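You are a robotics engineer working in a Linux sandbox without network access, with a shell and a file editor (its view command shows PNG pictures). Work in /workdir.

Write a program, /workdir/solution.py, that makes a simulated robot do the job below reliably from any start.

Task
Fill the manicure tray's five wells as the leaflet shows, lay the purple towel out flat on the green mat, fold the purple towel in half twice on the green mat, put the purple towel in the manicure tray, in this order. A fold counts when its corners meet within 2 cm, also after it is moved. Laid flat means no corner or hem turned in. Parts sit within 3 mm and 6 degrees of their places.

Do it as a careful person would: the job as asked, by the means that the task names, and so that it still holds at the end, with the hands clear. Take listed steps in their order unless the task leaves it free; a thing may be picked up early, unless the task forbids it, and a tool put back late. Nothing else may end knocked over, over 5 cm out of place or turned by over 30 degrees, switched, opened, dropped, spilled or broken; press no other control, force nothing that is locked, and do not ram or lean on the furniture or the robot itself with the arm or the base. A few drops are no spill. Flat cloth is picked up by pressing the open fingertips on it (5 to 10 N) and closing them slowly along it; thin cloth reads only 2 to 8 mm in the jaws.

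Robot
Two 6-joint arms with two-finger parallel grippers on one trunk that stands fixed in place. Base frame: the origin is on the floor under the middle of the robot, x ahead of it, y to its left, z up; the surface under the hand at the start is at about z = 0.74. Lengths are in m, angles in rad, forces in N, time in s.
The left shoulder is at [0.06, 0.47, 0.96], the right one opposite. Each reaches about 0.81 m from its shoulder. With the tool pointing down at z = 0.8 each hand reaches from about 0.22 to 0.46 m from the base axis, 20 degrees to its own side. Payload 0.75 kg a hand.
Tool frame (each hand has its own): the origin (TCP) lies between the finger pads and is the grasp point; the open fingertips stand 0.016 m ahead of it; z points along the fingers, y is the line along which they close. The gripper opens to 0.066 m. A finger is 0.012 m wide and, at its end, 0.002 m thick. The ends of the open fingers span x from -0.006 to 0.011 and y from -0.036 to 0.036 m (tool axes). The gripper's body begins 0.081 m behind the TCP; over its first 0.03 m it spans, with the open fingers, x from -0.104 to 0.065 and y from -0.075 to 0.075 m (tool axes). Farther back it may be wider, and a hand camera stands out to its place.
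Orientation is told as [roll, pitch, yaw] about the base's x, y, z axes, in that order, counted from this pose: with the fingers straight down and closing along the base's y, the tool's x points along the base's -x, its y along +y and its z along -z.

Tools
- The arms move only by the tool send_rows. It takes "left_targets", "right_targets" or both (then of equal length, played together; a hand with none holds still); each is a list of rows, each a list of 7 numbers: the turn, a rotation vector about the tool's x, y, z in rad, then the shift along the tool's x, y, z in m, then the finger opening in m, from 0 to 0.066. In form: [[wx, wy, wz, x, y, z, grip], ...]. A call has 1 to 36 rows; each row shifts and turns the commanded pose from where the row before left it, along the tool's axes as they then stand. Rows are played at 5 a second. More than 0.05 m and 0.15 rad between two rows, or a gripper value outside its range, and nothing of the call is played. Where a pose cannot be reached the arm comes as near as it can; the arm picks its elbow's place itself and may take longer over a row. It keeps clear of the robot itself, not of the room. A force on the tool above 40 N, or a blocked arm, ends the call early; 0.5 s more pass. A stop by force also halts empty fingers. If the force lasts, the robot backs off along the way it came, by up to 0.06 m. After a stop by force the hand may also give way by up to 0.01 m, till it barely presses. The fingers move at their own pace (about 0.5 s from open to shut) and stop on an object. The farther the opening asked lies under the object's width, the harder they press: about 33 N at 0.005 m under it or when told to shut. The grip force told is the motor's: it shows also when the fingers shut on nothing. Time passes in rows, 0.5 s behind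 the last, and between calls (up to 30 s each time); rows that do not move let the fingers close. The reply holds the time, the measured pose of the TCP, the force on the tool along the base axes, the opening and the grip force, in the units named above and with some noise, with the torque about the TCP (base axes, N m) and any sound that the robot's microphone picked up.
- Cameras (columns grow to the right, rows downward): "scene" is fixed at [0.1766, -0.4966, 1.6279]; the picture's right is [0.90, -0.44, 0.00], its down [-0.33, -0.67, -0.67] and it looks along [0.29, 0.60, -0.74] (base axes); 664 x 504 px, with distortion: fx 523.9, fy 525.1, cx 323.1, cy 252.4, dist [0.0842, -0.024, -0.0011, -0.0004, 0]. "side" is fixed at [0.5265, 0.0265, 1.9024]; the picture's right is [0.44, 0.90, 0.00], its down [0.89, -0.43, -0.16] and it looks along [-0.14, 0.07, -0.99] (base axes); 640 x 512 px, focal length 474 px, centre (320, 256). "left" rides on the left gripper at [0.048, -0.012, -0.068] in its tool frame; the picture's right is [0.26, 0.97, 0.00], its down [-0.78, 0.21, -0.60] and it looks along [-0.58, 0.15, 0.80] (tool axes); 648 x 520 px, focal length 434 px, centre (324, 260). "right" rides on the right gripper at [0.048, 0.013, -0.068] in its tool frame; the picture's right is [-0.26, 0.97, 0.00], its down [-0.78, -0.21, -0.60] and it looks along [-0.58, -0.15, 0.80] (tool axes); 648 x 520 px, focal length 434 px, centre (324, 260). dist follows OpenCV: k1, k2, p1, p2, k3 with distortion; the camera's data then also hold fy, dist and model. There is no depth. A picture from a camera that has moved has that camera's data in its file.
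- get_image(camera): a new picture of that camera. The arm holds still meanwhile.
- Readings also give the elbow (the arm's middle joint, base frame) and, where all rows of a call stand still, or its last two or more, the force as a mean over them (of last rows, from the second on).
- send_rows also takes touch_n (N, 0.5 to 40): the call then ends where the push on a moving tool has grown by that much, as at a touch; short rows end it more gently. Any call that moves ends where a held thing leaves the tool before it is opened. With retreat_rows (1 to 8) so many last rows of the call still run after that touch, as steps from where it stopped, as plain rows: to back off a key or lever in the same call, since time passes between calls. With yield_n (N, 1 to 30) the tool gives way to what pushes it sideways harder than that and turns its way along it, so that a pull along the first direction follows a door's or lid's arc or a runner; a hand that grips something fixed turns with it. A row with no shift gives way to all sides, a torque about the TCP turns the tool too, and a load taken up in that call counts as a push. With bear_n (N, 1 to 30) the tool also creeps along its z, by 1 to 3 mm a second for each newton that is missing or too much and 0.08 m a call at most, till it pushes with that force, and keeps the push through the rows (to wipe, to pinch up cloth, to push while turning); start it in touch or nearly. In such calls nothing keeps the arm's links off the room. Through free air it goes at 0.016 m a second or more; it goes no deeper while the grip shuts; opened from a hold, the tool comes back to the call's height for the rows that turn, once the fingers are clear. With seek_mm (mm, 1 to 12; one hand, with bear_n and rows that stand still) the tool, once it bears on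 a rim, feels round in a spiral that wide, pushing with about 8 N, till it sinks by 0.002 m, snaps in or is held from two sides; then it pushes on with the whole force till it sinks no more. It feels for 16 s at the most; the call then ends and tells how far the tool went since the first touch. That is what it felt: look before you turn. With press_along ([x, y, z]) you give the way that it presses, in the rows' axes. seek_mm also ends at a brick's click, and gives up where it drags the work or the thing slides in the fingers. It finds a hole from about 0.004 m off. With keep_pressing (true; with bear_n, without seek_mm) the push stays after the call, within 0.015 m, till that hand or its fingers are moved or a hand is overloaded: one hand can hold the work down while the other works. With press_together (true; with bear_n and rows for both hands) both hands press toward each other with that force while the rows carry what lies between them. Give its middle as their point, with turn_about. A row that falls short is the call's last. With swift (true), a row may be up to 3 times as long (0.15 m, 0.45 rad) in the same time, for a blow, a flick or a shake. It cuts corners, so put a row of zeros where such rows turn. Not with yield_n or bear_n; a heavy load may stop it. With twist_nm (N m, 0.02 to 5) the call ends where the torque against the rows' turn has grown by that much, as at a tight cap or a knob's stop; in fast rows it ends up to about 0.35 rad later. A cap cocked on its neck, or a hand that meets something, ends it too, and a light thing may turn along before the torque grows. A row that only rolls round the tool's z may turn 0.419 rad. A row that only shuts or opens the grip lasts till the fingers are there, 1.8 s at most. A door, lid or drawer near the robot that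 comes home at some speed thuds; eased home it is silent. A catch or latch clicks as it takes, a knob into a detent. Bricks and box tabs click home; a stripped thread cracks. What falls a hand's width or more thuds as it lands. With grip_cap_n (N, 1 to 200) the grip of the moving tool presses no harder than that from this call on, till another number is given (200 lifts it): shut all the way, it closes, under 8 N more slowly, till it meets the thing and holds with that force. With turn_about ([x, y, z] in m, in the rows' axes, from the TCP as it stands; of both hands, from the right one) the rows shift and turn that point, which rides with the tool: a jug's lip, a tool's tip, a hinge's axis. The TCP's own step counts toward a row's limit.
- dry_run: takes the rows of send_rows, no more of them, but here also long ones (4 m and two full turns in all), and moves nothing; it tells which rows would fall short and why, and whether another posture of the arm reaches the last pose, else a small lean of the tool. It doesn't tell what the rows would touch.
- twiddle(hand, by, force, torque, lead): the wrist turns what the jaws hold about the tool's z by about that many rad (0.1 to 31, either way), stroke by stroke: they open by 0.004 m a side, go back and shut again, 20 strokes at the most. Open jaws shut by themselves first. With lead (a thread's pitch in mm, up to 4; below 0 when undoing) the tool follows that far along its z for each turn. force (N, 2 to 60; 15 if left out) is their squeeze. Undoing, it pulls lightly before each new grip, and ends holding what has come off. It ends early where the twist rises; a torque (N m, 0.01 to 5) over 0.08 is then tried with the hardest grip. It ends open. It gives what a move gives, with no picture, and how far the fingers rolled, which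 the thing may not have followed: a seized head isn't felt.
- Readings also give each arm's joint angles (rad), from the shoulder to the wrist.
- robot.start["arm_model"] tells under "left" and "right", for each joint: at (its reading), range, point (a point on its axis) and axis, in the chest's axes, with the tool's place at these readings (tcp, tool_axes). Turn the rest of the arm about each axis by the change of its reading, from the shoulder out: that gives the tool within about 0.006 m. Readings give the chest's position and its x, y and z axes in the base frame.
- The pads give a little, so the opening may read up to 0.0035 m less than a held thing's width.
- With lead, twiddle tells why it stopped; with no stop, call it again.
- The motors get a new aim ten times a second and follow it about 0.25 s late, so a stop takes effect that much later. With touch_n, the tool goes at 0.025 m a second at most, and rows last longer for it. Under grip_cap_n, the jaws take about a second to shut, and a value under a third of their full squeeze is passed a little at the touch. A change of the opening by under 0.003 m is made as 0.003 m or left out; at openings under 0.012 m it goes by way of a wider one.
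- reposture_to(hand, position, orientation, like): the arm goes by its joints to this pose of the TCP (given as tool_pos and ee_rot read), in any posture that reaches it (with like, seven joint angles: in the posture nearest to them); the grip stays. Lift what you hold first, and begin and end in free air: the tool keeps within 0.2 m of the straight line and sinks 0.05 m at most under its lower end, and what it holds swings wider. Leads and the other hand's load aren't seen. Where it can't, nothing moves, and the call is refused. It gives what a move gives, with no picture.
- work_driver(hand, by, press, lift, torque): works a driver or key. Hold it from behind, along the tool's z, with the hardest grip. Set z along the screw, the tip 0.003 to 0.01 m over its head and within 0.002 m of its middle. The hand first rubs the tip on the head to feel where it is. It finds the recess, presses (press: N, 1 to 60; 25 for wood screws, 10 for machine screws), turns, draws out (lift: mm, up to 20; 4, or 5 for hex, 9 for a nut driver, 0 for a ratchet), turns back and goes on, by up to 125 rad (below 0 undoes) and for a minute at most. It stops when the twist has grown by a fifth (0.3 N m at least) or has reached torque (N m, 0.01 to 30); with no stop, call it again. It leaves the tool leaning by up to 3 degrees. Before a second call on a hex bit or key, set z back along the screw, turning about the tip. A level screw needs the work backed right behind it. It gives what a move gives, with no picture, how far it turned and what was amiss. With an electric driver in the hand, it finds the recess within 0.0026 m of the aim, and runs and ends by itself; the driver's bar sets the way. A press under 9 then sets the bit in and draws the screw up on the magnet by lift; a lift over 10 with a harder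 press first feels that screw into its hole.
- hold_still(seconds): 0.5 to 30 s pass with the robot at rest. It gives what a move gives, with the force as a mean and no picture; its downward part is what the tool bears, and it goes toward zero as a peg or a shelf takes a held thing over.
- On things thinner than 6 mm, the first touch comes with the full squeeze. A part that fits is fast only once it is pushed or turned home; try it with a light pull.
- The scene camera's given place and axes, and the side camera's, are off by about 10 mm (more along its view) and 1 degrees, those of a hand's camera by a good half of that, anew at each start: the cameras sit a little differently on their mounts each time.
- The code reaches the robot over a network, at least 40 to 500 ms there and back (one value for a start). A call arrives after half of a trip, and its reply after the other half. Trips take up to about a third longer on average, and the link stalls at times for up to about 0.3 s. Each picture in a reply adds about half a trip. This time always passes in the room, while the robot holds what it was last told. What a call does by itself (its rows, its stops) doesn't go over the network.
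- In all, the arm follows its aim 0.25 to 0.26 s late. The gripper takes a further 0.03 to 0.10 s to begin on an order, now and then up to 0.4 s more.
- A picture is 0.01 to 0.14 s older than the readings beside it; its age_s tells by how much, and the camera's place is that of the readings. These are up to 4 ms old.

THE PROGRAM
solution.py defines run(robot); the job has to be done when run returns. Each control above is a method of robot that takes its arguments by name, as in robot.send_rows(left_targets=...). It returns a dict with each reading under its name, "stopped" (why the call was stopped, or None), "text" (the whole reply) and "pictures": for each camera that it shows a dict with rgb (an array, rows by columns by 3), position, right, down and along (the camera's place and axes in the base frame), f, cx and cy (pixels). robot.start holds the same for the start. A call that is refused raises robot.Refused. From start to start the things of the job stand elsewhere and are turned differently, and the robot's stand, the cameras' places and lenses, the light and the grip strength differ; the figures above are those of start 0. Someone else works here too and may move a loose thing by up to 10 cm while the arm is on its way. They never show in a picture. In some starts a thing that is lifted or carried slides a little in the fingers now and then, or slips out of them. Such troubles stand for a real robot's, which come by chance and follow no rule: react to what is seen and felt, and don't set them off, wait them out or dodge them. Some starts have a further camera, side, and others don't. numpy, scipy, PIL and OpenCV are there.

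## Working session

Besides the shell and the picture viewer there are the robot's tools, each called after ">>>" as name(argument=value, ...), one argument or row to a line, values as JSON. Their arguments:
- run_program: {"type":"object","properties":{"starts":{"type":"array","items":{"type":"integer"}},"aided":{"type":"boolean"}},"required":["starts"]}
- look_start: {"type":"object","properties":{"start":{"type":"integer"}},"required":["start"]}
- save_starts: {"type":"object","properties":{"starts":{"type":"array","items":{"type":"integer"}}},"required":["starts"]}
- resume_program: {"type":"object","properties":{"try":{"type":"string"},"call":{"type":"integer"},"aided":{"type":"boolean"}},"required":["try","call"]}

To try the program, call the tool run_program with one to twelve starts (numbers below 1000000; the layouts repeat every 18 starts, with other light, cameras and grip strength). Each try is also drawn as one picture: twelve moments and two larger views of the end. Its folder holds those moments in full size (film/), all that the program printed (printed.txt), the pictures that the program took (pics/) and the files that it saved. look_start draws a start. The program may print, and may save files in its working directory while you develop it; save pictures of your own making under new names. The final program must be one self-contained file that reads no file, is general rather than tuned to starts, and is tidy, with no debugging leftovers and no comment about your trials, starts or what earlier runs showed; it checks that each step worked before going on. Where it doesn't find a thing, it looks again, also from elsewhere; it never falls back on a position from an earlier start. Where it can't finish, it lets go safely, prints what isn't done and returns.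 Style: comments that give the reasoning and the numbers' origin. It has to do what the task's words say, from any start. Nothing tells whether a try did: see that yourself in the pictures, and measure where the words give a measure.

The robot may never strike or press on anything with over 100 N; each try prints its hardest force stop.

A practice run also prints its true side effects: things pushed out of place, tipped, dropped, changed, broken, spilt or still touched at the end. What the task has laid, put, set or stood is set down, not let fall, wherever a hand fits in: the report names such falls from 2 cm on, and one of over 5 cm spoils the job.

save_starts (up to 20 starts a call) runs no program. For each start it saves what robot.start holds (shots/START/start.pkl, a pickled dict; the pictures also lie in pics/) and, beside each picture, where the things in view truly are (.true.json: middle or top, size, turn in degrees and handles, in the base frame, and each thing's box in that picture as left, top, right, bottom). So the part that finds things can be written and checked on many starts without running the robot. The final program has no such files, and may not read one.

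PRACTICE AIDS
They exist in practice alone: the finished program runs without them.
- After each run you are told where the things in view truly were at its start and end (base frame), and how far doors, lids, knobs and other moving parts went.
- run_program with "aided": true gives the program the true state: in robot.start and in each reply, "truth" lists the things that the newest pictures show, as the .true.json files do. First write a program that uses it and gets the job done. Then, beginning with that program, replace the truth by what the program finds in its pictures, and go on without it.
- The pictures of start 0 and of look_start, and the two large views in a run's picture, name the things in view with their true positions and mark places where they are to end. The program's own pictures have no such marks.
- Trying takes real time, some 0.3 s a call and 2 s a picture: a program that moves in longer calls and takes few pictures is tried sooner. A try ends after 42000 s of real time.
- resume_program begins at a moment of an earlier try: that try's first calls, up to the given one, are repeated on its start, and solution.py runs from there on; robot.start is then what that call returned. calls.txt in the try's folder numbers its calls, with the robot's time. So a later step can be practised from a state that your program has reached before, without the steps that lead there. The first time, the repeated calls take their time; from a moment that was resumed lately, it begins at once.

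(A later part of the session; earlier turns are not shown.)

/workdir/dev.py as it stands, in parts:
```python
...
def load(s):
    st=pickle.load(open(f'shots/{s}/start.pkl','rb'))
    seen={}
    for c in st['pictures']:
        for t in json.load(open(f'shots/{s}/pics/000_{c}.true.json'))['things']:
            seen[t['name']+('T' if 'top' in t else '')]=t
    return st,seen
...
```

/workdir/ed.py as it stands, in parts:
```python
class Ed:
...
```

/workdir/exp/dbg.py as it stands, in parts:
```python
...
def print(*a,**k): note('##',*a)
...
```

>>> run_program(
  starts=[1017,1020,1021,1022,1023,1027,1010,1011,1012,1013,1014,1015],
  aided=true,
)

```text
start 1017: the program ran to its end; ended at 847 s after 455 calls; force stops 0; side effects: none; picture: runs/110_start1017/film.png
truly, at the start (base frame, m): manicure tray middle [0.643, 0.477, 0.751], turned 88.0 degrees; red polish bottle middle [0.306, 0.2, 0.775], turned 3.0 degrees; remover bottle middle [0.329, 0.36, 0.789], turned 120.0 degrees; cuticle cream jar middle [0.427, 0.437, 0.76], turned -6.0 degrees; pink polish bottle middle [0.309, -0.164, 0.775], turned -20.0 degrees; nail buffer block middle [0.462, -0.227, 0.785], turned 54.0 degrees; purple towel middle [0.57, -0.345, 0.762], its own corners [[0.508, -0.251, 0.743], [0.527, -0.393, 0.743], [0.651, -0.447, 0.743], [0.59, -0.194, 0.743]], 29% lying open; green mat top [0.511, 0.07, 0.743], turned 90.0 degrees; manicure tray top [0.642, 0.446, 0.746], turned 178.0 degrees
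truly, at the end (base frame, m): manicure tray middle [0.64, 0.477, 0.751], turned 89.0 degrees; red polish bottle middle [0.698, 0.579, 0.783], turned 0.0 degrees; remover bottle middle [0.542, 0.581, 0.797], turned 0.0 degrees; cuticle cream jar middle [0.645, 0.58, 0.768], turned -112.0 degrees; pink polish bottle middle [0.745, 0.579, 0.783], turned -2.0 degrees; nail buffer block middle [0.592, 0.581, 0.793], turned 177.0 degrees; purple towel middle [0.476, 0.033, 0.767], its own corners [[0.434, -0.037, 0.752], [0.584, -0.02, 0.75], [0.427, -0.041, 0.746], [0.368, -0.015, 0.749]], 23% lying open; green mat top [0.511, 0.07, 0.743], turned 90.0 degrees; manicure tray top [0.64, 0.446, 0.746], turned 179.0 degrees; white round bead middle [0.506, -0.54, 0.753], turned -90.0 degrees; purple round bead middle [0.456, -0.59, 0.753], turned -90.0 degrees; black round bead middle [0.506, -0.59, 0.753], turned -90.0 degrees; gold flat bead middle [0.556, -0.54, 0.75], turned -90.0 degrees; red round bead middle [0.556, -0.59, 0.753], turned -90.0 degrees; charm pin middle [0.526, -0.69, 0.813], turned -90.0 degrees
slant 0.5
again red polish 0.3
again red polish 1.3
repick red polish
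towel: a move ended early: stopped in row 6 (left hand): the held thing left the tool; the commanded pose is now the measured one
Not done: laying out, folding and putting away the towel (the towel could not be folded neatly and put in the tray).

start 1020: the program ran to its end; ended at 704 s after 425 calls; force stops 0; side effects: none; picture: runs/110_start1020/film.png
truly, at the start (base frame, m): manicure tray middle [0.646, 0.513, 0.751], turned 93.0 degrees; red polish bottle middle [0.311, 0.182, 0.775], turned 43.0 degrees; remover bottle middle [0.306, 0.31, 0.789], turned -173.0 degrees; cuticle cream jar middle [0.45, 0.61, 0.76], turned -67.0 degrees; pink polish bottle middle [0.422, -0.258, 0.775], turned -134.0 degrees; nail buffer block middle [0.37, -0.233, 0.785], turned 5.0 degrees; purple towel middle [0.585, -0.277, 0.766], its own corners [[0.511, -0.2, 0.743], [0.57, -0.327, 0.743], [0.682, -0.361, 0.743], [0.551, -0.203, 0.773]], 20% lying open; green mat top [0.511, 0.12, 0.743], turned 90.0 degrees; manicure tray top [0.648, 0.482, 0.746], turned -177.0 degrees
truly, at the end (base frame, m): manicure tray middle [0.644, 0.513, 0.751], turned 94.0 degrees; red polish bottle middle [0.694, 0.619, 0.783], turned 6.0 degrees; remover bottle middle [0.538, 0.609, 0.797], turned 4.0 degrees; cuticle cream jar middle [0.641, 0.616, 0.768], turned -140.0 degrees; pink polish bottle middle [0.74, 0.622, 0.783], turned 1.0 degrees; nail buffer block middle [0.587, 0.613, 0.793], turned -86.0 degrees; purple towel middle [0.48, 0.003, 0.764], its own corners [[0.474, 0.092, 0.746], [0.572, -0.012, 0.756], [0.546, 0.058, 0.759], [0.458, 0.06, 0.745]], 22% lying open; green mat top [0.511, 0.12, 0.743], turned 90.0 degrees; manicure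 tray top [0.646, 0.481, 0.746], turned -176.0 degrees; purple round bead middle [0.456, -0.54, 0.753], turned -90.0 degrees; white round bead middle [0.506, -0.49, 0.753], turned -90.0 degrees; black round bead middle [0.506, -0.54, 0.753], turned -90.0 degrees; red round bead middle [0.556, -0.54, 0.753], turned -90.0 degrees; charm pin middle [0.526, -0.64, 0.813], turned -90.0 degrees
slant 0.5
towel: a move ended early: stopped in row 6 (right hand): the held thing left the tool; the commanded pose is now the measured one
Not done: laying out, folding and putting away the towel (the towel could not be folded neatly and put in the tray).

start 1021: the program ran to its end; ended at 1053 s after 617 calls; force stops 0; side effects: none; picture: runs/110_start1021/film.png
truly, at the start (base frame, m): manicure tray middle [0.521, 0.48, 0.751], turned -82.0 degrees; red polish bottle middle [0.27, 0.36, 0.775], turned 84.0 degrees; remover bottle middle [0.325, 0.566, 0.789], turned 120.0 degrees; cuticle cream jar middle [0.282, 0.464, 0.76], turned 67.0 degrees; pink polish bottle middle [0.278, -0.228, 0.775], turned 115.0 degrees; nail buffer block middle [0.346, -0.292, 0.785], turned 177.0 degrees; purple towel middle [0.545, -0.335, 0.763], its own corners [[0.472, -0.248, 0.743], [0.511, -0.378, 0.742], [0.634, -0.43, 0.743], [0.551, -0.276, 0.775]], 26% lying open; green mat top [0.461, 0.07, 0.743], turned 90.0 degrees
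truly, at the end (base frame, m): manicure tray middle [0.517, 0.481, 0.751], turned -83.0 degrees; red polish bottle middle [0.474, 0.372, 0.783], turned -171.0 degrees; remover bottle middle [0.63, 0.392, 0.797], turned -173.0 degrees; cuticle cream jar middle [0.528, 0.378, 0.768], turned 59.0 degrees; pink polish bottle middle [0.428, 0.366, 0.783], turned -174.0 degrees; nail buffer block middle [0.58, 0.385, 0.793], turned 7.0 degrees; purple towel middle [0.533, 0.52, 0.758], its own corners [[0.42, 0.558, 0.749], [0.413, 0.547, 0.763], [0.422, 0.549, 0.768], [0.434, 0.568, 0.751]], 26% lying open; green mat top [0.461, 0.07, 0.743], turned 90.0 degrees; manicure tray top [0.513, 0.513, 0.746], turned 7.0 degrees; white round bead middle [0.456, -0.54, 0.753], turned -90.0 degrees; purple round bead middle [0.406, -0.59, 0.753], turned -90.0 degrees; gold flat bead middle [0.506, -0.54, 0.75], turned -90.0 degrees; black round bead middle [0.456, -0.59, 0.753], turned -90.0 degrees; red round bead middle [0.506, -0.59, 0.753], turned -90.0 degrees; charm pin middle [0.476, -0.69, 0.813], turned -90.0 degrees
slant 0.5
true -140,23 -147,-179 -3,-179 =244 seen 16 top_short -2 True
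true 2,-176 -142,-186 -140,19 =241 seen 30 top_short -18 True
Done: the wells are filled, and the towel lies folded in the tray.

start 1022: the program ran to its end; ended at 948 s after 588 calls; force stops 0; side effects: none; picture: runs/110_start1022/film.png
truly, at the start (base frame, m): manicure tray middle [0.622, 0.486, 0.751], turned -1.0 degrees; red polish bottle middle [0.429, 0.402, 0.775], turned -76.0 degrees; remover bottle middle [0.407, 0.501, 0.789], turned -88.0 degrees; cuticle cream jar middle [0.383, 0.57, 0.76], turned 36.0 degrees; pink polish bottle middle [0.448, -0.327, 0.775], turned 31.0 degrees; nail buffer block middle [0.394, -0.244, 0.785], turned 72.0 degrees; purple towel middle [0.644, -0.326, 0.763], its own corners [[0.585, -0.236, 0.751], [0.62, -0.361, 0.742], [0.73, -0.436, 0.743], [0.671, -0.18, 0.743]], 26% lying open; green mat top [0.561, 0.07, 0.743], turned 90.0 degrees; manicure tray top [0.59, 0.486, 0.746], turned 89.0 degrees
truly, at the end (base frame, m): manicure tray middle [0.611, 0.483, 0.751], turned 0.0 degrees; red polish bottle middle [0.715, 0.427, 0.783], turned -91.0 degrees; remover bottle middle [0.715, 0.583, 0.797], turned -91.0 degrees; cuticle cream jar middle [0.715, 0.48, 0.768], turned -87.0 degrees; pink polish bottle middle [0.715, 0.38, 0.783], turned -92.0 degrees; nail buffer block middle [0.714, 0.533, 0.793], turned 0.0 degrees; purple towel middle [0.587, 0.495, 0.758], its own corners [[0.507, 0.403, 0.752], [0.524, 0.391, 0.767], [0.528, 0.401, 0.768], [0.506, 0.411, 0.749]], 27% lying open; green mat top [0.561, 0.07, 0.743], turned 90.0 degrees; manicure tray top [0.58, 0.483, 0.746], turned 90.0 degrees; white round bead middle [0.556, -0.54, 0.753], turned -90.0 degrees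; purple round bead middle [0.506, -0.59, 0.753], turned -90.0 degrees; black round bead middle [0.556, -0.59, 0.753], turned -90.0 degrees; gold flat bead middle [0.606, -0.54, 0.75], turned -90.0 degrees; red round bead middle [0.606, -0.59, 0.753], turned -90.0 degrees
slant 0.2
again remover bottle 0.3
again remover bottle 1.3
repick remover bottle
true -7,184 -157,187 -162,5 =244 seen 27 top_short -10 True
true 149,5 158,-173 -1,-184 =242 seen 26 top_short -8 True
Done: the wells are filled, and the towel lies folded in the tray.

start 1023: the program ran to its end; ended at 1123 s after 558 calls; force stops 0; side effects: none; picture: runs/110_start1023/film.png
truly, at the start (base frame, m): manicure tray middle [0.522, 0.474, 0.751], turned 172.0 degrees; red polish bottle middle [0.322, 0.372, 0.775], turned -60.0 degrees; remover bottle middle [0.291, 0.452, 0.789], turned -9.0 degrees; cuticle cream jar middle [0.322, 0.545, 0.76], turned -109.0 degrees; pink polish bottle middle [0.326, -0.284, 0.775], turned 171.0 degrees; nail buffer block middle [0.392, -0.31, 0.785], turned -172.0 degrees; purple towel middle [0.491, -0.272, 0.761], its own corners [[0.459, -0.168, 0.743], [0.411, -0.281, 0.743], [0.554, -0.377, 0.743], [0.524, -0.224, 0.775]], 28% lying open; green mat top [0.461, 0.07, 0.743], turned 90.0 degrees; manicure tray top [0.553, 0.469, 0.746], turned -98.0 degrees
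truly, at the end (base frame, m): manicure tray middle [0.522, 0.474, 0.751], turned 172.0 degrees; red polish bottle middle [0.429, 0.544, 0.783], turned 82.0 degrees; remover bottle middle [0.406, 0.389, 0.797], turned 81.0 degrees; cuticle cream jar middle [0.421, 0.492, 0.768], turned 139.0 degrees; pink polish bottle middle [0.435, 0.591, 0.783], turned 81.0 degrees; nail buffer block middle [0.413, 0.439, 0.793], turned -9.0 degrees; purple towel middle [0.564, 0.478, 0.76], its own corners [[0.476, 0.405, 0.764], [0.482, 0.395, 0.75], [0.483, 0.386, 0.754], [0.491, 0.387, 0.762]], 26% lying open; green mat top [0.461, 0.07, 0.743], turned 90.0 degrees; manicure tray top [0.553, 0.469, 0.746], turned -98.0 degrees; white round bead middle [0.456, -0.54, 0.753], turned -90.0 degrees; purple round bead middle [0.406, -0.59, 0.753], turned -90.0 degrees; black round bead middle [0.456, -0.59, 0.753], turned -90.0 degrees; red round bead middle [0.506, -0.59, 0.753], turned -90.0 degrees; charm pin middle [0.476, -0.69, 0.813], turned -90.0 degrees
slant 0.5
true -149,10 -147,-187 -8,-190 =244 seen 31 top_short 19 False
true 3,183 -147,186 -134,-19 =244 seen 22 top_short 7 False
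towel: the corners that show meet, but the bottom one is hidden and could not be measured
Done: the wells are filled, and the towel lies folded in the tray.

start 1027: the program ran to its end; ended at 813 s after 481 calls; force stops 0; side effects: none; picture: runs/110_start1027/film.png
truly, at the start (base frame, m): manicure tray middle [0.589, 0.523, 0.751], turned -87.0 degrees; red polish bottle middle [0.311, 0.205, 0.775], turned -32.0 degrees; remover bottle middle [0.377, 0.581, 0.789], turned -172.0 degrees; cuticle cream jar middle [0.407, 0.425, 0.76], turned -20.0 degrees; pink polish bottle middle [0.452, -0.171, 0.775], turned -108.0 degrees; nail buffer block middle [0.334, -0.275, 0.785], turned -67.0 degrees; purple towel middle [0.592, -0.272, 0.762], its own corners [[0.569, -0.169, 0.743], [0.538, -0.306, 0.743], [0.638, -0.395, 0.743], [0.665, -0.134, 0.743]], 29% lying open; green mat top [0.511, 0.12, 0.743], turned 90.0 degrees; manicure tray top [0.587, 0.554, 0.746], turned 3.0 degrees
truly, at the end (base frame, m): manicure tray middle [0.588, 0.523, 0.751], turned -87.0 degrees; red polish bottle middle [0.537, 0.418, 0.783], turned -178.0 degrees; remover bottle middle [0.693, 0.425, 0.797], turned -177.0 degrees; cuticle cream jar middle [0.59, 0.42, 0.768], turned -32.0 degrees; pink polish bottle middle [0.489, 0.415, 0.783], turned -177.0 degrees; nail buffer block middle [0.643, 0.422, 0.793], turned -87.0 degrees; purple towel middle [0.604, 0.557, 0.759], its own corners [[0.492, 0.612, 0.75], [0.495, 0.586, 0.764], [0.503, 0.614, 0.765], [0.502, 0.612, 0.749]], 26% lying open; green mat top [0.511, 0.12, 0.743], turned 90.0 degrees; manicure tray top [0.587, 0.555, 0.746], turned 3.0 degrees; white round bead middle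 [0.506, -0.49, 0.753], turned -90.0 degrees; purple round bead middle [0.456, -0.54, 0.753], turned -90.0 degrees; black round bead middle [0.506, -0.54, 0.753], turned -90.0 degrees; gold flat bead middle [0.556, -0.49, 0.75], turned -90.0 degrees; red round bead middle [0.556, -0.54, 0.753], turned -90.0 degrees; charm pin middle [0.526, -0.64, 0.813], turned -90.0 degrees
slant 0.5
true -149,8 -150,-190 -10,-196 =247 seen 31 top_short -7 False
towel: it does not lie neatly folded
Not done: laying out, folding and putting away the towel (the towel could not be folded neatly and put in the tray).

start 1010: the program ran to its end; ended at 992 s after 536 calls; force stops 0; side effects: none; picture: runs/110_start1010/film.png
truly, at the start (base frame, m): manicure tray middle [0.6, 0.46, 0.751], turned 2.0 degrees; red polish bottle middle [0.36, 0.208, 0.775], turned -31.0 degrees; remover bottle middle [0.385, 0.361, 0.789], turned 8.0 degrees; cuticle cream jar middle [0.405, 0.465, 0.76], turned -149.0 degrees; pink polish bottle middle [0.385, -0.377, 0.775], turned -110.0 degrees; nail buffer block middle [0.378, -0.27, 0.785], turned 90.0 degrees; purple towel middle [0.584, -0.3, 0.762], its own corners [[0.534, -0.203, 0.743], [0.549, -0.337, 0.742], [0.652, -0.415, 0.743], [0.621, -0.147, 0.747]], 28% lying open; green mat top [0.561, 0.07, 0.743], turned 90.0 degrees; manicure tray top [0.568, 0.458, 0.746], turned 92.0 degrees
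truly, at the end (base frame, m): manicure tray middle [0.6, 0.459, 0.751], turned 3.0 degrees; red polish bottle middle [0.705, 0.407, 0.783], turned -87.0 degrees; remover bottle middle [0.699, 0.564, 0.797], turned -88.0 degrees; cuticle cream jar middle [0.703, 0.461, 0.768], turned 79.0 degrees; pink polish bottle middle [0.707, 0.361, 0.783], turned -87.0 degrees; nail buffer block middle [0.7, 0.514, 0.793], turned 3.0 degrees; purple towel middle [0.576, 0.467, 0.758], its own corners [[0.512, 0.366, 0.767], [0.504, 0.379, 0.749], [0.512, 0.368, 0.752], [0.521, 0.361, 0.751]], 26% lying open; green mat top [0.561, 0.07, 0.743], turned 90.0 degrees; manicure tray top [0.568, 0.458, 0.746], turned 93.0 degrees; purple round bead middle [0.506, -0.59, 0.753], turned -90.0 degrees; white round bead middle [0.556, -0.54, 0.753], turned -90.0 degrees; black round bead middle [0.556, -0.59, 0.753], turned -90.0 degrees; gold flat bead middle [0.606, -0.54, 0.75], turned -90.0 degrees; red round bead middle [0.606, -0.59, 0.753], turned -90.0 degrees
slant 0.33
true -141,-7 -146,197 1,190 =246 seen 24 top_short -11 False
true -149,-6 -148,190 -1,186 =242 seen 26 top_short -14 True
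Done: the wells are filled, and the towel lies folded in the tray.

start 1011: the program ran to its end; ended at 810 s after 495 calls; force stops 0; side effects: none; picture: runs/110_start1011/film.png
truly, at the start (base frame, m): manicure tray middle [0.649, 0.455, 0.751], turned 0.0 degrees; red polish bottle middle [0.353, 0.238, 0.775], turned -115.0 degrees; remover bottle middle [0.446, 0.559, 0.789], turned 178.0 degrees; cuticle cream jar middle [0.423, 0.406, 0.76], turned 31.0 degrees; pink polish bottle middle [0.432, -0.351, 0.775], turned -171.0 degrees; nail buffer block middle [0.447, -0.217, 0.785], turned -25.0 degrees; purple towel middle [0.671, -0.329, 0.764], its own corners [[0.621, -0.237, 0.743], [0.641, -0.363, 0.742], [0.749, -0.442, 0.743], [0.705, -0.189, 0.743]], 26% lying open; green mat top [0.561, 0.07, 0.743], turned 90.0 degrees; manicure tray top [0.617, 0.454, 0.746], turned 90.0 degrees
truly, at the end (base frame, m): manicure tray middle [0.646, 0.454, 0.751], turned 0.0 degrees; red polish bottle middle [0.75, 0.399, 0.783], turned -89.0 degrees; remover bottle middle [0.749, 0.554, 0.797], turned -90.0 degrees; cuticle cream jar middle [0.75, 0.452, 0.768], turned -120.0 degrees; pink polish bottle middle [0.75, 0.352, 0.783], turned -90.0 degrees; nail buffer block middle [0.75, 0.504, 0.793], turned 90.0 degrees; purple towel middle [0.467, -0.015, 0.756], its own corners [[0.387, -0.102, 0.746], [0.41, -0.109, 0.764], [0.412, -0.12, 0.762], [0.414, -0.117, 0.748]], 27% lying open; green mat top [0.561, 0.07, 0.743], turned 90.0 degrees; manicure tray top [0.615, 0.454, 0.746], turned 90.0 degrees; white round bead middle [0.556, -0.54, 0.753], turned -90.0 degrees; purple round bead middle [0.506, -0.59, 0.753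], turned -90.0 degrees; black round bead middle [0.556, -0.59, 0.753], turned -90.0 degrees; gold flat bead middle [0.606, -0.54, 0.75], turned -90.0 degrees; red round bead middle [0.606, -0.59, 0.753], turned -90.0 degrees
slant 0.33
towel: it does not lie neatly folded
Not done: laying out, folding and putting away the towel (the towel could not be folded neatly and put in the tray).

start 1012: the program ran to its end; ended at 1196 s after 866 calls; force stops 0; side effects: none; picture: runs/110_start1012/film.png
truly, at the start (base frame, m): manicure tray middle [0.643, 0.522, 0.751], turned 1.0 degrees; red polish bottle middle [0.382, 0.398, 0.775], turned -11.0 degrees; remover bottle middle [0.32, 0.488, 0.789], turned 163.0 degrees; cuticle cream jar middle [0.369, 0.597, 0.76], turned -46.0 degrees; pink polish bottle middle [0.311, -0.007, 0.775], turned -1.0 degrees; nail buffer block middle [0.411, -0.158, 0.785], turned 40.0 degrees; purple towel middle [0.596, -0.217, 0.762], its own corners [[0.514, -0.136, 0.743], [0.57, -0.273, 0.743], [0.688, -0.317, 0.743], [0.594, -0.162, 0.791]], 25% lying open; green mat top [0.511, 0.12, 0.743], turned 90.0 degrees; manicure tray top [0.612, 0.521, 0.746], turned 91.0 degrees
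truly, at the end (base frame, m): manicure tray middle [0.641, 0.522, 0.751], turned 0.0 degrees; red polish bottle middle [0.954, 0.455, 0.755], turned -7.0 degrees; remover bottle middle [0.743, 0.623, 0.797], turned -90.0 degrees; cuticle cream jar middle [0.744, 0.52, 0.768], turned 164.0 degrees; pink polish bottle middle [0.311, -0.007, 0.775], turned -1.0 degrees; nail buffer block middle [0.743, 0.572, 0.793], turned 92.0 degrees; purple towel middle [0.596, -0.217, 0.762], its own corners [[0.514, -0.136, 0.743], [0.57, -0.273, 0.743], [0.688, -0.317, 0.743], [0.594, -0.162, 0.791]], 25% lying open; green mat top [0.511, 0.12, 0.743], turned 90.0 degrees; manicure tray top [0.609, 0.522, 0.746], turned 90.0 degrees; white round bead middle [0.506, -0.49, 0.753], turned -90.0 degrees; purple round bead middle [0.456, -0.54, 0.753], turned -90.0 degrees; black round bead middle [0.506, -0.54, 0.753], turned -90.0 degrees; gold flat bead middle [0.556, -0.49, 0.75], turned -90.0 degrees; red round bead middle [0.556, -0.54, 0.753], turned -90.0 degrees; charm pin middle [0.526, -0.64, 0.813], turned -90.0 degrees
slant 0.33
again red polish 0.3
again red polish 1.3
repick red polish
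red polish: a move ended early: stopped in row 3 (left hand): the held thing left the tool; the commanded pose is now the measured one
red polish: it is nowhere to be seen
red polish: it is nowhere to be seen
red polish: it is nowhere to be seen
red polish: it is nowhere to be seen
red polish: it is nowhere to be seen
red polish: it is nowhere to be seen
red polish: it is nowhere to be seen
red polish: it is nowhere to be seen
red polish: it is nowhere to be seen
red polish: it is nowhere to be seen
red polish: it is nowhere to be seen
red polish: it is nowhere to be seen
red polish: it is nowhere to be seen
red polish: it is nowhere to be seen
Not done: filling the wells, and laying out, folding and putting away the towel (the red polish could not be put in its well).

start 1013: the program ran to its end; ended at 871 s after 529 calls; force stops 0; side effects: none; picture: runs/110_start1013/film.png
truly, at the start (base frame, m): manicure tray middle [0.559, 0.52, 0.751], turned -3.0 degrees; red polish bottle middle [0.359, 0.629, 0.775], turned 39.0 degrees; remover bottle middle [0.343, 0.471, 0.789], turned -26.0 degrees; cuticle cream jar middle [0.32, 0.401, 0.76], turned 110.0 degrees; pink polish bottle middle [0.371, -0.231, 0.775], turned -52.0 degrees; nail buffer block middle [0.407, -0.166, 0.785], turned -103.0 degrees; purple towel middle [0.572, -0.206, 0.761], its own corners [[0.533, -0.09, 0.76], [0.516, -0.24, 0.743], [0.626, -0.323, 0.743], [0.591, -0.155, 0.783]], 26% lying open; green mat top [0.511, 0.12, 0.743], turned 90.0 degrees; manicure tray top [0.528, 0.521, 0.746], turned 87.0 degrees; manicure tray leaflet middle [0.84, 0.213, 0.873], turned -89.0 degrees
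truly, at the end (base frame, m): manicure tray middle [0.554, 0.518, 0.751], turned -2.0 degrees; red polish bottle middle [0.655, 0.457, 0.783], turned -92.0 degrees; remover bottle middle [0.662, 0.613, 0.797], turned -92.0 degrees; cuticle cream jar middle [0.657, 0.51, 0.768], turned 1.0 degrees; pink polish bottle middle [0.652, 0.41, 0.783], turned -96.0 degrees; nail buffer block middle [0.659, 0.563, 0.793], turned -91.0 degrees; purple towel middle [0.429, 0.239, 0.755], its own corners [[0.374, 0.145, 0.762], [0.369, 0.149, 0.746], [0.362, 0.136, 0.748], [0.366, 0.132, 0.754]], 27% lying open; green mat top [0.511, 0.12, 0.743], turned 90.0 degrees; manicure tray top [0.522, 0.519, 0.746], turned 88.0 degrees; white round bead middle [0.506, -0.49, 0.753], turned -90.0 degrees; purple round bead middle [0.456, -0.54, 0.753], turned -90.0 degrees; black round bead middle [0.506, -0.54, 0.753], turned -90.0 degrees; gold flat bead middle [0.556, -0.49, 0.75], turned -90.0 degrees
slant 0.33
again pink polish 0.3
again pink polish 1.3
repick pink polish
true -147,-9 -143,198 -1,188 =245 towel: its corners cannot be made out
Not done: laying out, folding and putting away the towel (the towel could not be folded neatly and put in the tray).

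start 1014: the program ran to its end; ended at 892 s after 517 calls; force stops 0; side effects: none; picture: runs/110_start1014/film.png
truly, at the start (base frame, m): manicure tray middle [0.542, 0.469, 0.751], turned -6.0 degrees; red polish bottle middle [0.256, 0.12, 0.775], turned -103.0 degrees; remover bottle middle [0.283, 0.452, 0.789], turned 62.0 degrees; cuticle cream jar middle [0.313, 0.575, 0.76], turned 128.0 degrees; pink polish bottle middle [0.38, -0.342, 0.775], turned -55.0 degrees; nail buffer block middle [0.339, -0.242, 0.785], turned 118.0 degrees; purple towel middle [0.555, -0.341, 0.762], its own corners [[0.488, -0.229, 0.743], [0.509, -0.388, 0.743], [0.622, -0.448, 0.743], [0.632, -0.204, 0.743]], 29% lying open; green mat top [0.461, 0.07, 0.743], turned 90.0 degrees; manicure tray top [0.511, 0.472, 0.746], turned 84.0 degrees
truly, at the end (base frame, m): manicure tray middle [0.54, 0.468, 0.751], turned -5.0 degrees; red polish bottle middle [0.638, 0.403, 0.783], turned -95.0 degrees; remover bottle middle [0.652, 0.558, 0.797], turned -96.0 degrees; cuticle cream jar middle [0.642, 0.457, 0.768], turned 48.0 degrees; pink polish bottle middle [0.634, 0.356, 0.783], turned -95.0 degrees; nail buffer block middle [0.647, 0.509, 0.793], turned 85.0 degrees; purple towel middle [0.516, 0.491, 0.758], its own corners [[0.444, 0.391, 0.749], [0.445, 0.395, 0.765], [0.449, 0.395, 0.771], [0.438, 0.411, 0.75]], 26% lying open; green mat top [0.461, 0.07, 0.743], turned 90.0 degrees; manicure tray top [0.508, 0.471, 0.746], turned 85.0 degrees; white round bead middle [0.456, -0.54, 0.753], turned -90.0 degrees; purple round bead middle [0.406, -0.59, 0.753], turned -90.0 degrees; gold flat bead middle [0.506, -0.54, 0.75], turned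 -90.0 degrees; black round bead middle [0.456, -0.59, 0.753], turned -90.0 degrees; red round bead middle [0.506, -0.59, 0.753], turned -90.0 degrees; charm pin middle [0.476, -0.69, 0.813], turned -90.0 degrees
slant 0.33
true 145,-7 140,-195 -1,-200 =242 seen 12 top_short -6 True
true 4,-176 -142,-196 -146,4 =242 seen 21 top_short -16 True
Done: the wells are filled, and the towel lies folded in the tray.

start 1015: the program ran to its end; ended at 944 s after 560 calls; force stops 0; side effects: none; picture: runs/110_start1015/film.png
truly, at the start (base frame, m): manicure tray middle [0.541, 0.471, 0.751], turned -14.0 degrees; red polish bottle middle [0.299, 0.57, 0.775], turned -10.0 degrees; remover bottle middle [0.32, 0.38, 0.789], turned 49.0 degrees; cuticle cream jar middle [0.29, 0.475, 0.76], turned -85.0 degrees; pink polish bottle middle [0.323, -0.321, 0.775], turned 51.0 degrees; nail buffer block middle [0.353, -0.196, 0.785], turned 99.0 degrees; purple towel middle [0.542, -0.259, 0.763], its own corners [[0.503, -0.16, 0.746], [0.503, -0.293, 0.742], [0.581, -0.371, 0.743], [0.605, -0.119, 0.746]], 27% lying open; green mat top [0.461, 0.07, 0.743], turned 90.0 degrees; manicure tray top [0.51, 0.479, 0.746], turned 76.0 degrees; manicure tray leaflet middle [0.775, 0.07, 0.873], turned -93.0 degrees
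truly, at the end (base frame, m): manicure tray middle [0.539, 0.472, 0.751], turned -15.0 degrees; red polish bottle middle [0.624, 0.391, 0.783], turned -105.0 degrees; remover bottle middle [0.665, 0.542, 0.797], turned -102.0 degrees; cuticle cream jar middle [0.638, 0.443, 0.768], turned 161.0 degrees; pink polish bottle middle [0.613, 0.345, 0.783], turned -105.0 degrees; nail buffer block middle [0.652, 0.493, 0.793], turned 165.0 degrees; purple towel middle [0.513, 0.495, 0.76], its own corners [[0.435, 0.413, 0.749], [0.424, 0.427, 0.77], [0.42, 0.421, 0.763], [0.43, 0.403, 0.753]], 26% lying open; green mat top [0.461, 0.07, 0.743], turned 90.0 degrees; manicure tray top [0.508, 0.48, 0.746], turned 75.0 degrees; white round bead middle [0.456, -0.54, 0.753], turned -90.0 degrees; purple round bead middle [0.406, -0.59, 0.753], turned -90.0 degrees; gold flat bead middle [0.506, -0.54, 0.75], turned -90.0 degrees; black round bead middle [0.456, -0.59, 0.753], turned -90.0 degrees; red round bead middle [0.506, -0.59, 0.753], turned -90.0 degrees; charm pin middle [0.476, -0.69, 0.813], turned -90.0 degrees
slant 0.33
again red polish 0.3
again red polish 1.3
repick red polish
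true 145,-6 152,-195 7,-202 =247 seen 19 top_short 15 False
true -145,1 -134,-203 -9,-191 =244 seen 24 top_short 10 True
Done: the wells are filled, and the towel lies folded in the tray.
```

```bash
cd /workdir && cp final_2.py solution.py && python3 - <<'EOF'
import cv2,glob,os,json,numpy as np
fs=sorted(glob.glob('runs/110_start1012/pics/*.png'),key=lambda f:int(os.path.basename(f).split('_')[0]))
k=next(i for i in range(40,len(fs)) if 'scene' in fs[i])
fs=fs[k-26:k-8];print([os.path.basename(f) for f in fs])
im=[cv2.resize(cv2.imread(f),None,fx=.42,fy=.42,interpolation=cv2.INTER_AREA) for f in fs]
cv2.imwrite('v/m.png',np.vstack([np.hstack(im[i:i+6]) for i in (0,6,12)]))
EOF
sed -n 175,250p runs/110_start1012/calls.txt | awk '{printf "%s:%s%s ",$1,$2,substr($4,1,1)}'
```

```text
['211_left.png', '216_left.png', '225_left.png', '226_right.png', '228_left.png', '229_right.png', '232_left.png', '233_right.png', '240_left.png', '242_left.png', '244_left.png', '246_left.png', '248_left.png', '251_left.png', '254_left.png', '259_left.png', '270_left.png', '272_left.png']
175:296.4g 176:302.2s 177:303.3s 178:303.6g 179:304.7s 180:305.9s 181:307.1s 182:308.1s 183:308.4g 184:310.4s 185:311.8s 186:316.6s 187:321.2s 188:322.2s 189:323.2s 190:324.5s 191:324.8g 192:325.2g 193:326.6s 194:327.0g 195:327.4g 196:330.0s 197:331.6s 198:331.8g 199:332.2g 200:334.1s 201:336.1s 202:337.3s 203:341.9s 204:344.3s 205:344.6g 206:347.9s 207:348.2g 208:350.8s 209:351.1g 210:353.2s 211:353.6g 212:357.3s 213:357.6g 214:362.2s 215:362.5g 216:365.6s 217:366.8s 218:367.2g 219:368.5s 220:369.7s 221:370.7s 222:371.7s 223:371.9g 224:373.3s 225:374.7s 226:376.8s 227:378.6s 228:379.6r 229:380.9s 230:381.9s 231:382.9s 232:385.5s 233:385.8g 234:389.4s 235:389.6g 236:394.0s 237:394.3g 238:394.7g 239:397.5s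 240:397.8g 241:398.2g 242:402.9s 243:403.1g 244:403.5g 245:407.1s 246:407.4g 247:407.8g 248:408.2g 249:408.6g 250:412.5s 
```

View /workdir/v/m.png

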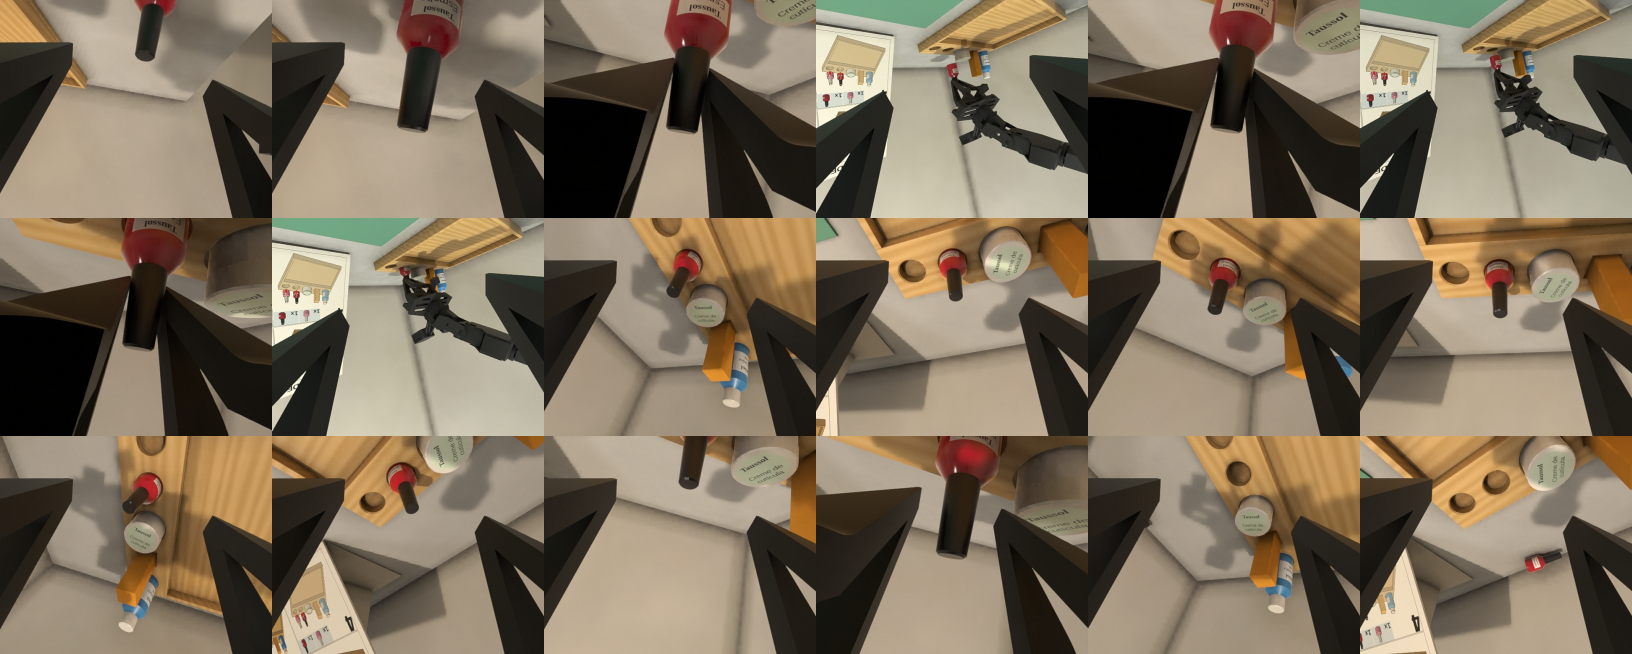

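```bash
cd /workdir && for d in runs/110_*; do echo -n "$(date -r $d/printed.txt +%H:%M) "; done; echo; python3 - <<'EOF'
import pickle,glob,numpy as np
np.set_printoptions(precision=1,suppress=True,linewidth=200)
A={}
for f in sorted(glob.glob('/tmp/cor_*.pkl')):
    rows=[]
    for a,b,tray,q,c,pl,g in pickle.load(open(f,'rb')):
        if tray or b-a<4: continue
        for least in (.24,.2,.16):
            fo=c[pl>least];u=fo[fo[:,2]>-.012];u=u[np.argsort(u@[.7,.7,1])];lo=np.vstack([fo[fo[:,2]<=-.012,:2],g])
            if len(u)>1 and len(lo) and u[-1,1]+lo[:,1].max()-2*u[:-1,1].min()>.009: break
        else: continue
        top=u[-1,:2];b2=u[:-1][u[:-1,2].argmax(),:2]
        rows.append(1000*np.r_[(lo[:,0].max()+lo[:,0].min())/2-(top[0]+b2[0])/2,lo[:,1].max()-top[1],b2-top])
    if rows: r=np.clip(rows,-30,30);A[f]=r;print(f[-8:-4],len(r),'mean',r.mean(0),'sd',r.std(0))
n=np.array([len(r) for r in A.values()]);m=np.array([r.mean(0) for r in A.values()]);G=n@m/n.sum()
w=sum(((r-r.mean(0))**2).sum(0) for r in A.values())/(n.sum()-len(n));b=n@(m-G)**2/(len(n)-1);n0=(n.sum()-n@n/n.sum())/(len(n)-1)
print('grand',G,'unweighted',m.mean(0),'within',w**.5,'between',np.maximum((b-w)/n0,0)**.5,'F',b/w)
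EOF
```

```text
02:37 02:33 02:31 02:35 02:35 02:35 02:31 02:30 02:40 02:36 02:39 02:34 
1016 2 mean [  3.   -5.5   5.5 -13. ] sd [ 4.3 11.8  1.5  6. ]
1018 4 mean [-1.5 -0.2  4.  -4.5] sd [2.5 9.2 3.9 4. ]
1019 7 mean [ -0.5   0.8   0.4 -11.6] sd [7.6 9.5 4.1 6.7]
1020 10 mean [  2.   -7.3   3.8 -12.7] sd [ 9.2 10.3  7.6  4.4]
1021 6 mean [ -1.4 -10.1   2.2 -14.5] sd [8.7 4.6 7.1 7.3]
1022 6 mean [-5.4  1.9 -9.7 -4.5] sd [ 5.8  6.4 10.  11.5]
1023 3 mean [ 3.3 -7.8  1.  -5.3] sd [3.7 5.  2.8 3.7]
1024 3 mean [  8.7  -5.2  -0.3 -10. ] sd [1.1 6.6 5.2 4.2]
1025 1 mean [ -2.5   9.3 -13.   -7. ] sd [0. 0. 0. 0.]
1026 7 mean [ -4.8  -3.3   0.7 -11.3] sd [10.3  8.2  4.3  6. ]
1027 22 mean [  0.7 -15.3   1.9 -16.5] sd [ 7.5 10.7  6.4  7.3]
grand [ -0.1  -7.3   0.8 -12.1] unweighted [  0.2  -3.9  -0.3 -10.1] within [8.2 9.9 6.8 7.4] between [0.7 5.8 3.2 3.4] F [1.  3.1 2.3 2.3]
```

```bash
cd /workdir; grep -n "0.054\|ATTEMPTS\|spent\|slant\|SCATTER" src/i_towel.py; cat ed.py; grep -n -A32 "def check_meeting" src/i_towel.py; grep -n -A16 "def learn_slant" src/i_towel.py; grep -n -B5 -A2 "0.054" src/i_towel.py; grep -n -B3 -A3 "^ATTEMPTS" src/*.py
```

```text
8:ATTEMPTS = 40    # cloth never falls the same way twice, so a poor fold is undone and made anew
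11:OVERSIZE, SCATTER = 0.001, 0.0015   # blur makes them look that much farther apart than they are, give or take that
42:        self.slant, self.folds = SLANT, 0
43:        self.spent = 0.0   # the share of the attempts or of the time that is used up
47:        for attempt in range(ATTEMPTS):
48:            self.spent = max(attempt / ATTEMPTS, (time.monotonic() - began) / PATIENCE)
49:            if self.spent > 1:
262:                                            towards(heading(away) - self.slant)) for side, middle in middles.items()}
268:                         for side in SHOULDER}, {side: -self.slant for side in SHOULDER},
294:        inset = 0.054 * away + 0.059 * along   # the nip stops short by the cloth that unrolls from the opening jaws
349:        whole &= upper[:, 2].min() > -1.2 * LAYER or lower[:, 1].max() - found[:, 1].min() > SHORTFALL / 2 + SCATTER
356:        if spread > MEET - SCATTER * max(0.0, 1 - 2 * self.spent):
359:    def learn_slant(self, loose):
360:        """Towels differ in stiffness, so the slant is trimmed until top and bottom share the shortfall evenly."""
361:        # The way to the tray draws the top one out by 3 mm. The slant moves it one way and the bottom one the other.
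365:        self.slant = np.clip(self.slant + wanted / (self.folds + 4), 0.2, 0.5)
415:        self.learn_slant(loose)
432:            if self.spent < 0.5:   # later on, a new fold is less likely to turn out well than this one is to be right
class Ed:
    def __init__(s,f): s.f='/workdir/src/'+f; s.s=open(s.f).read()
    def __enter__(s): return s
    def __exit__(s,t,*a):
        if t is None: open(s.f,'w').write(s.s)
    def __call__(s,a,b):
        assert s.s.count(a)==1,(s.s.count(a),a)
        s.s=s.s.replace(a,b)
    def between(s,a,b,new):
        assert s.s.count(a)==1,(s.s.count(a),a)
        i=s.s.index(a);j=s.s.index(b,i+1) if b else len(s.s);s.s=s.s[:i]+new+s.s[j:]
353:    def check_meeting(self, loose, where):
354-        """Corners that only just meet may not in truth. That margin is given up as the chances run out."""
355-        spread = pdist(loose.places).max() - OVERSIZE
356-        if spread > MEET - SCATTER * max(0.0, 1 - 2 * self.spent):
357-            raise Setback(f"its corners lie {1000 * spread:.0f} mm apart {where}")
358-
359-    def learn_slant(self, loose):
360-        """Towels differ in stiffness, so the slant is trimmed until top and bottom share the shortfall evenly."""
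361-        # The way to the tray draws the top one out by 3 mm. The slant moves it one way and the bottom one the other.
362-        wanted = np.clip(loose.top_short - 0.003, -0.022, 0.022) / (2 * RIDGE)
363-        # One fold scatters twice as much as towels differ, so the first guess weighs as much as four folds.
364-        self.folds += 1
365-        self.slant = np.clip(self.slant + wanted / (self.folds + 4), 0.2, 0.5)
366-
367-    # ---- putting away ----
368-
369-    def berth(self):
370-        """Where in the tray the packet's loose corners are to lie, and the direction in which it is to trail from there."""
371-        tray = self.bench.tray
372-        middle = tray.outer(at_height(np.mean(COMPARTMENT, axis=0), 0.0))[:2]
373-        axes = tray.R[:2, :2] * np.sign(tray.R[:2, :2] @ TOWEL @ outward("left", middle)[:2])   # loose corners nearest
374-        # Most of the spare room goes to their side, so that they can be seen over the brim. The packet's
375-        # stiff second fold swings it by 0.1 rad as it goes down.
376-        return middle + axes @ ([0.033, 0.027] - np.ptp(COMPARTMENT, axis=0) / 2), towards(heading(axes @ TOWEL) + 0.1)
377-
378-    def lift_packet(self, corners, loose):
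379-        """Lift the packet by its four loose corners, which keeps them together, until it hangs."""
380-        way, middle = unit(corners[2] - corners[0]), (loose.mean(axis=0) + loose[-1]) / 2
381-        corner = middle + way * ((loose - middle) @ way).min()
382-        plan = self.hands.pinch_plan("left", corner + 0.01 * way, way, 4, 0.25)
383-        if plan is not NO_PINCH:   # the inner fingertip gives way a little, so the outer one gets under the bottom layer
384-            plan = plan._replace(shut=plan.shut.shifted(at_height(0.008 * plan.across, 0.0)))
385-        self.hands.pinch({"left": plan})
359:    def learn_slant(self, loose):
360-        """Towels differ in stiffness, so the slant is trimmed until top and bottom share the shortfall evenly."""
361-        # The way to the tray draws the top one out by 3 mm. The slant moves it one way and the bottom one the other.
362-        wanted = np.clip(loose.top_short - 0.003, -0.022, 0.022) / (2 * RIDGE)
363-        # One fold scatters twice as much as towels differ, so the first guess weighs as much as four folds.
364-        self.folds += 1
365-        self.slant = np.clip(self.slant + wanted / (self.folds + 4), 0.2, 0.5)
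366-
367-    # ---- putting away ----
368-
369-    def berth(self):
370-        """Where in the tray the packet's loose corners are to lie, and the direction in which it is to trail from there."""
371-        tray = self.bench.tray
372-        middle = tray.outer(at_height(np.mean(COMPARTMENT, axis=0), 0.0))[:2]
373-        axes = tray.R[:2, :2] * np.sign(tray.R[:2, :2] @ TOWEL @ outward("left", middle)[:2])   # loose corners nearest
374-        # Most of the spare room goes to their side, so that they can be seen over the brim. The packet's
375-        # stiff second fold swings it by 0.1 rad as it goes down.
289-
290-        hands, side = self.hands, "left"
291-        away, along = axes_of(corners)
292-        # Held a third of the way across, the end keeps its loose corners near the fingers and yet hangs square.
293-        hands.pinch({side: hands.pinch_plan(side, corners[3] + 0.053 * away, -along, 2, 0.1)})
294:        inset = 0.054 * away + 0.059 * along   # the nip stops short by the cloth that unrolls from the opening jaws
295-        end = corners[0] + inset
296-        length = norm(end - hands.nip(side)[:2])
src/i_towel.py-5-# ======================================================================================
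src/i_towel.py-6-
src/i_towel.py-7-INWARD = {side: np.array([0.0, MIRROR[side]]) for side in SHOULDER}   # from each hand towards the other
src/i_towel.py:8:ATTEMPTS = 40    # cloth never falls the same way twice, so a poor fold is undone and made anew
src/i_towel.py-9-PATIENCE = 36000   # seconds of real time after which no attempt is begun, of the 42000 that there are
src/i_towel.py-10-MEET = 0.02      # the corners have to meet within this
src/i_towel.py-11-OVERSIZE, SCATTER = 0.001, 0.0015   # blur makes them look that much farther apart than they are, give or take that
```

```bash
cd /workdir; python3 - <<'E'
from ed import Ed
with Ed('i_towel.py') as r:
    r("inset = 0.054 * away","inset = 0.051 * away")
    r("(self.folds + 4), 0.2, 0.5)","(self.folds + 4), 0.26, 0.42)")
    r("ATTEMPTS = 40 ","ATTEMPTS = 60 ")
    r("SCATTER * max(0.0, 1 - 2 * self.spent)","SCATTER * (1 - self.spent)")
    r("self.spent < 0.5:","self.spent < 0.7:")
E
cat src/*.py > solution.py; cp solution.py final_3.py; python3 -c "import solution; print('import ok', solution.SLANT)"; diff final_2.py solution.py; grep -n -i "truth\|debug\|open(\|imwrite\|pickle\|np.save\|np.load" solution.py; awk 'length>126' solution.py | wc -l; wc -l solution.py; OMP_NUM_THREADS=1 S="3" timeout 50 python3 - < exp/mock.py 2>&1 | tail -12
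```

```text
import ok 0.33
2361c2361
< ATTEMPTS = 40    # cloth never falls the same way twice, so a poor fold is undone and made anew
---
> ATTEMPTS = 60    # cloth never falls the same way twice, so a poor fold is undone and made anew
2647c2647
<         inset = 0.054 * away + 0.059 * along   # the nip stops short by the cloth that unrolls from the opening jaws
---
>         inset = 0.051 * away + 0.059 * along   # the nip stops short by the cloth that unrolls from the opening jaws
2709c2709
<         if spread > MEET - SCATTER * max(0.0, 1 - 2 * self.spent):
---
>         if spread > MEET - SCATTER * (1 - self.spent):
2718c2718
<         self.slant = np.clip(self.slant + wanted / (self.folds + 4), 0.2, 0.5)
---
>         self.slant = np.clip(self.slant + wanted / (self.folds + 4), 0.26, 0.42)
2785c2785
<             if self.spent < 0.5:   # later on, a new fold is less likely to turn out well than this one is to be right
---
>             if self.spent < 0.7:   # later on, a new fold is less likely to turn out well than this one is to be right
2707:        """Corners that only just meet may not in truth. That margin is given up as the chances run out."""
0
2812 solution.py
   views l104/61/156 l53/69/154 l-9/60/157 l-18/26/162 l53/27/156 r114/26/160
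   views l104/61/156 l53/69/154 l-9/60/157 l-17/25/212 l53/27/156 l113/32/209
   first left 0.0 0.038
start 3 0.561 0.07 t 425 cpu 13
```

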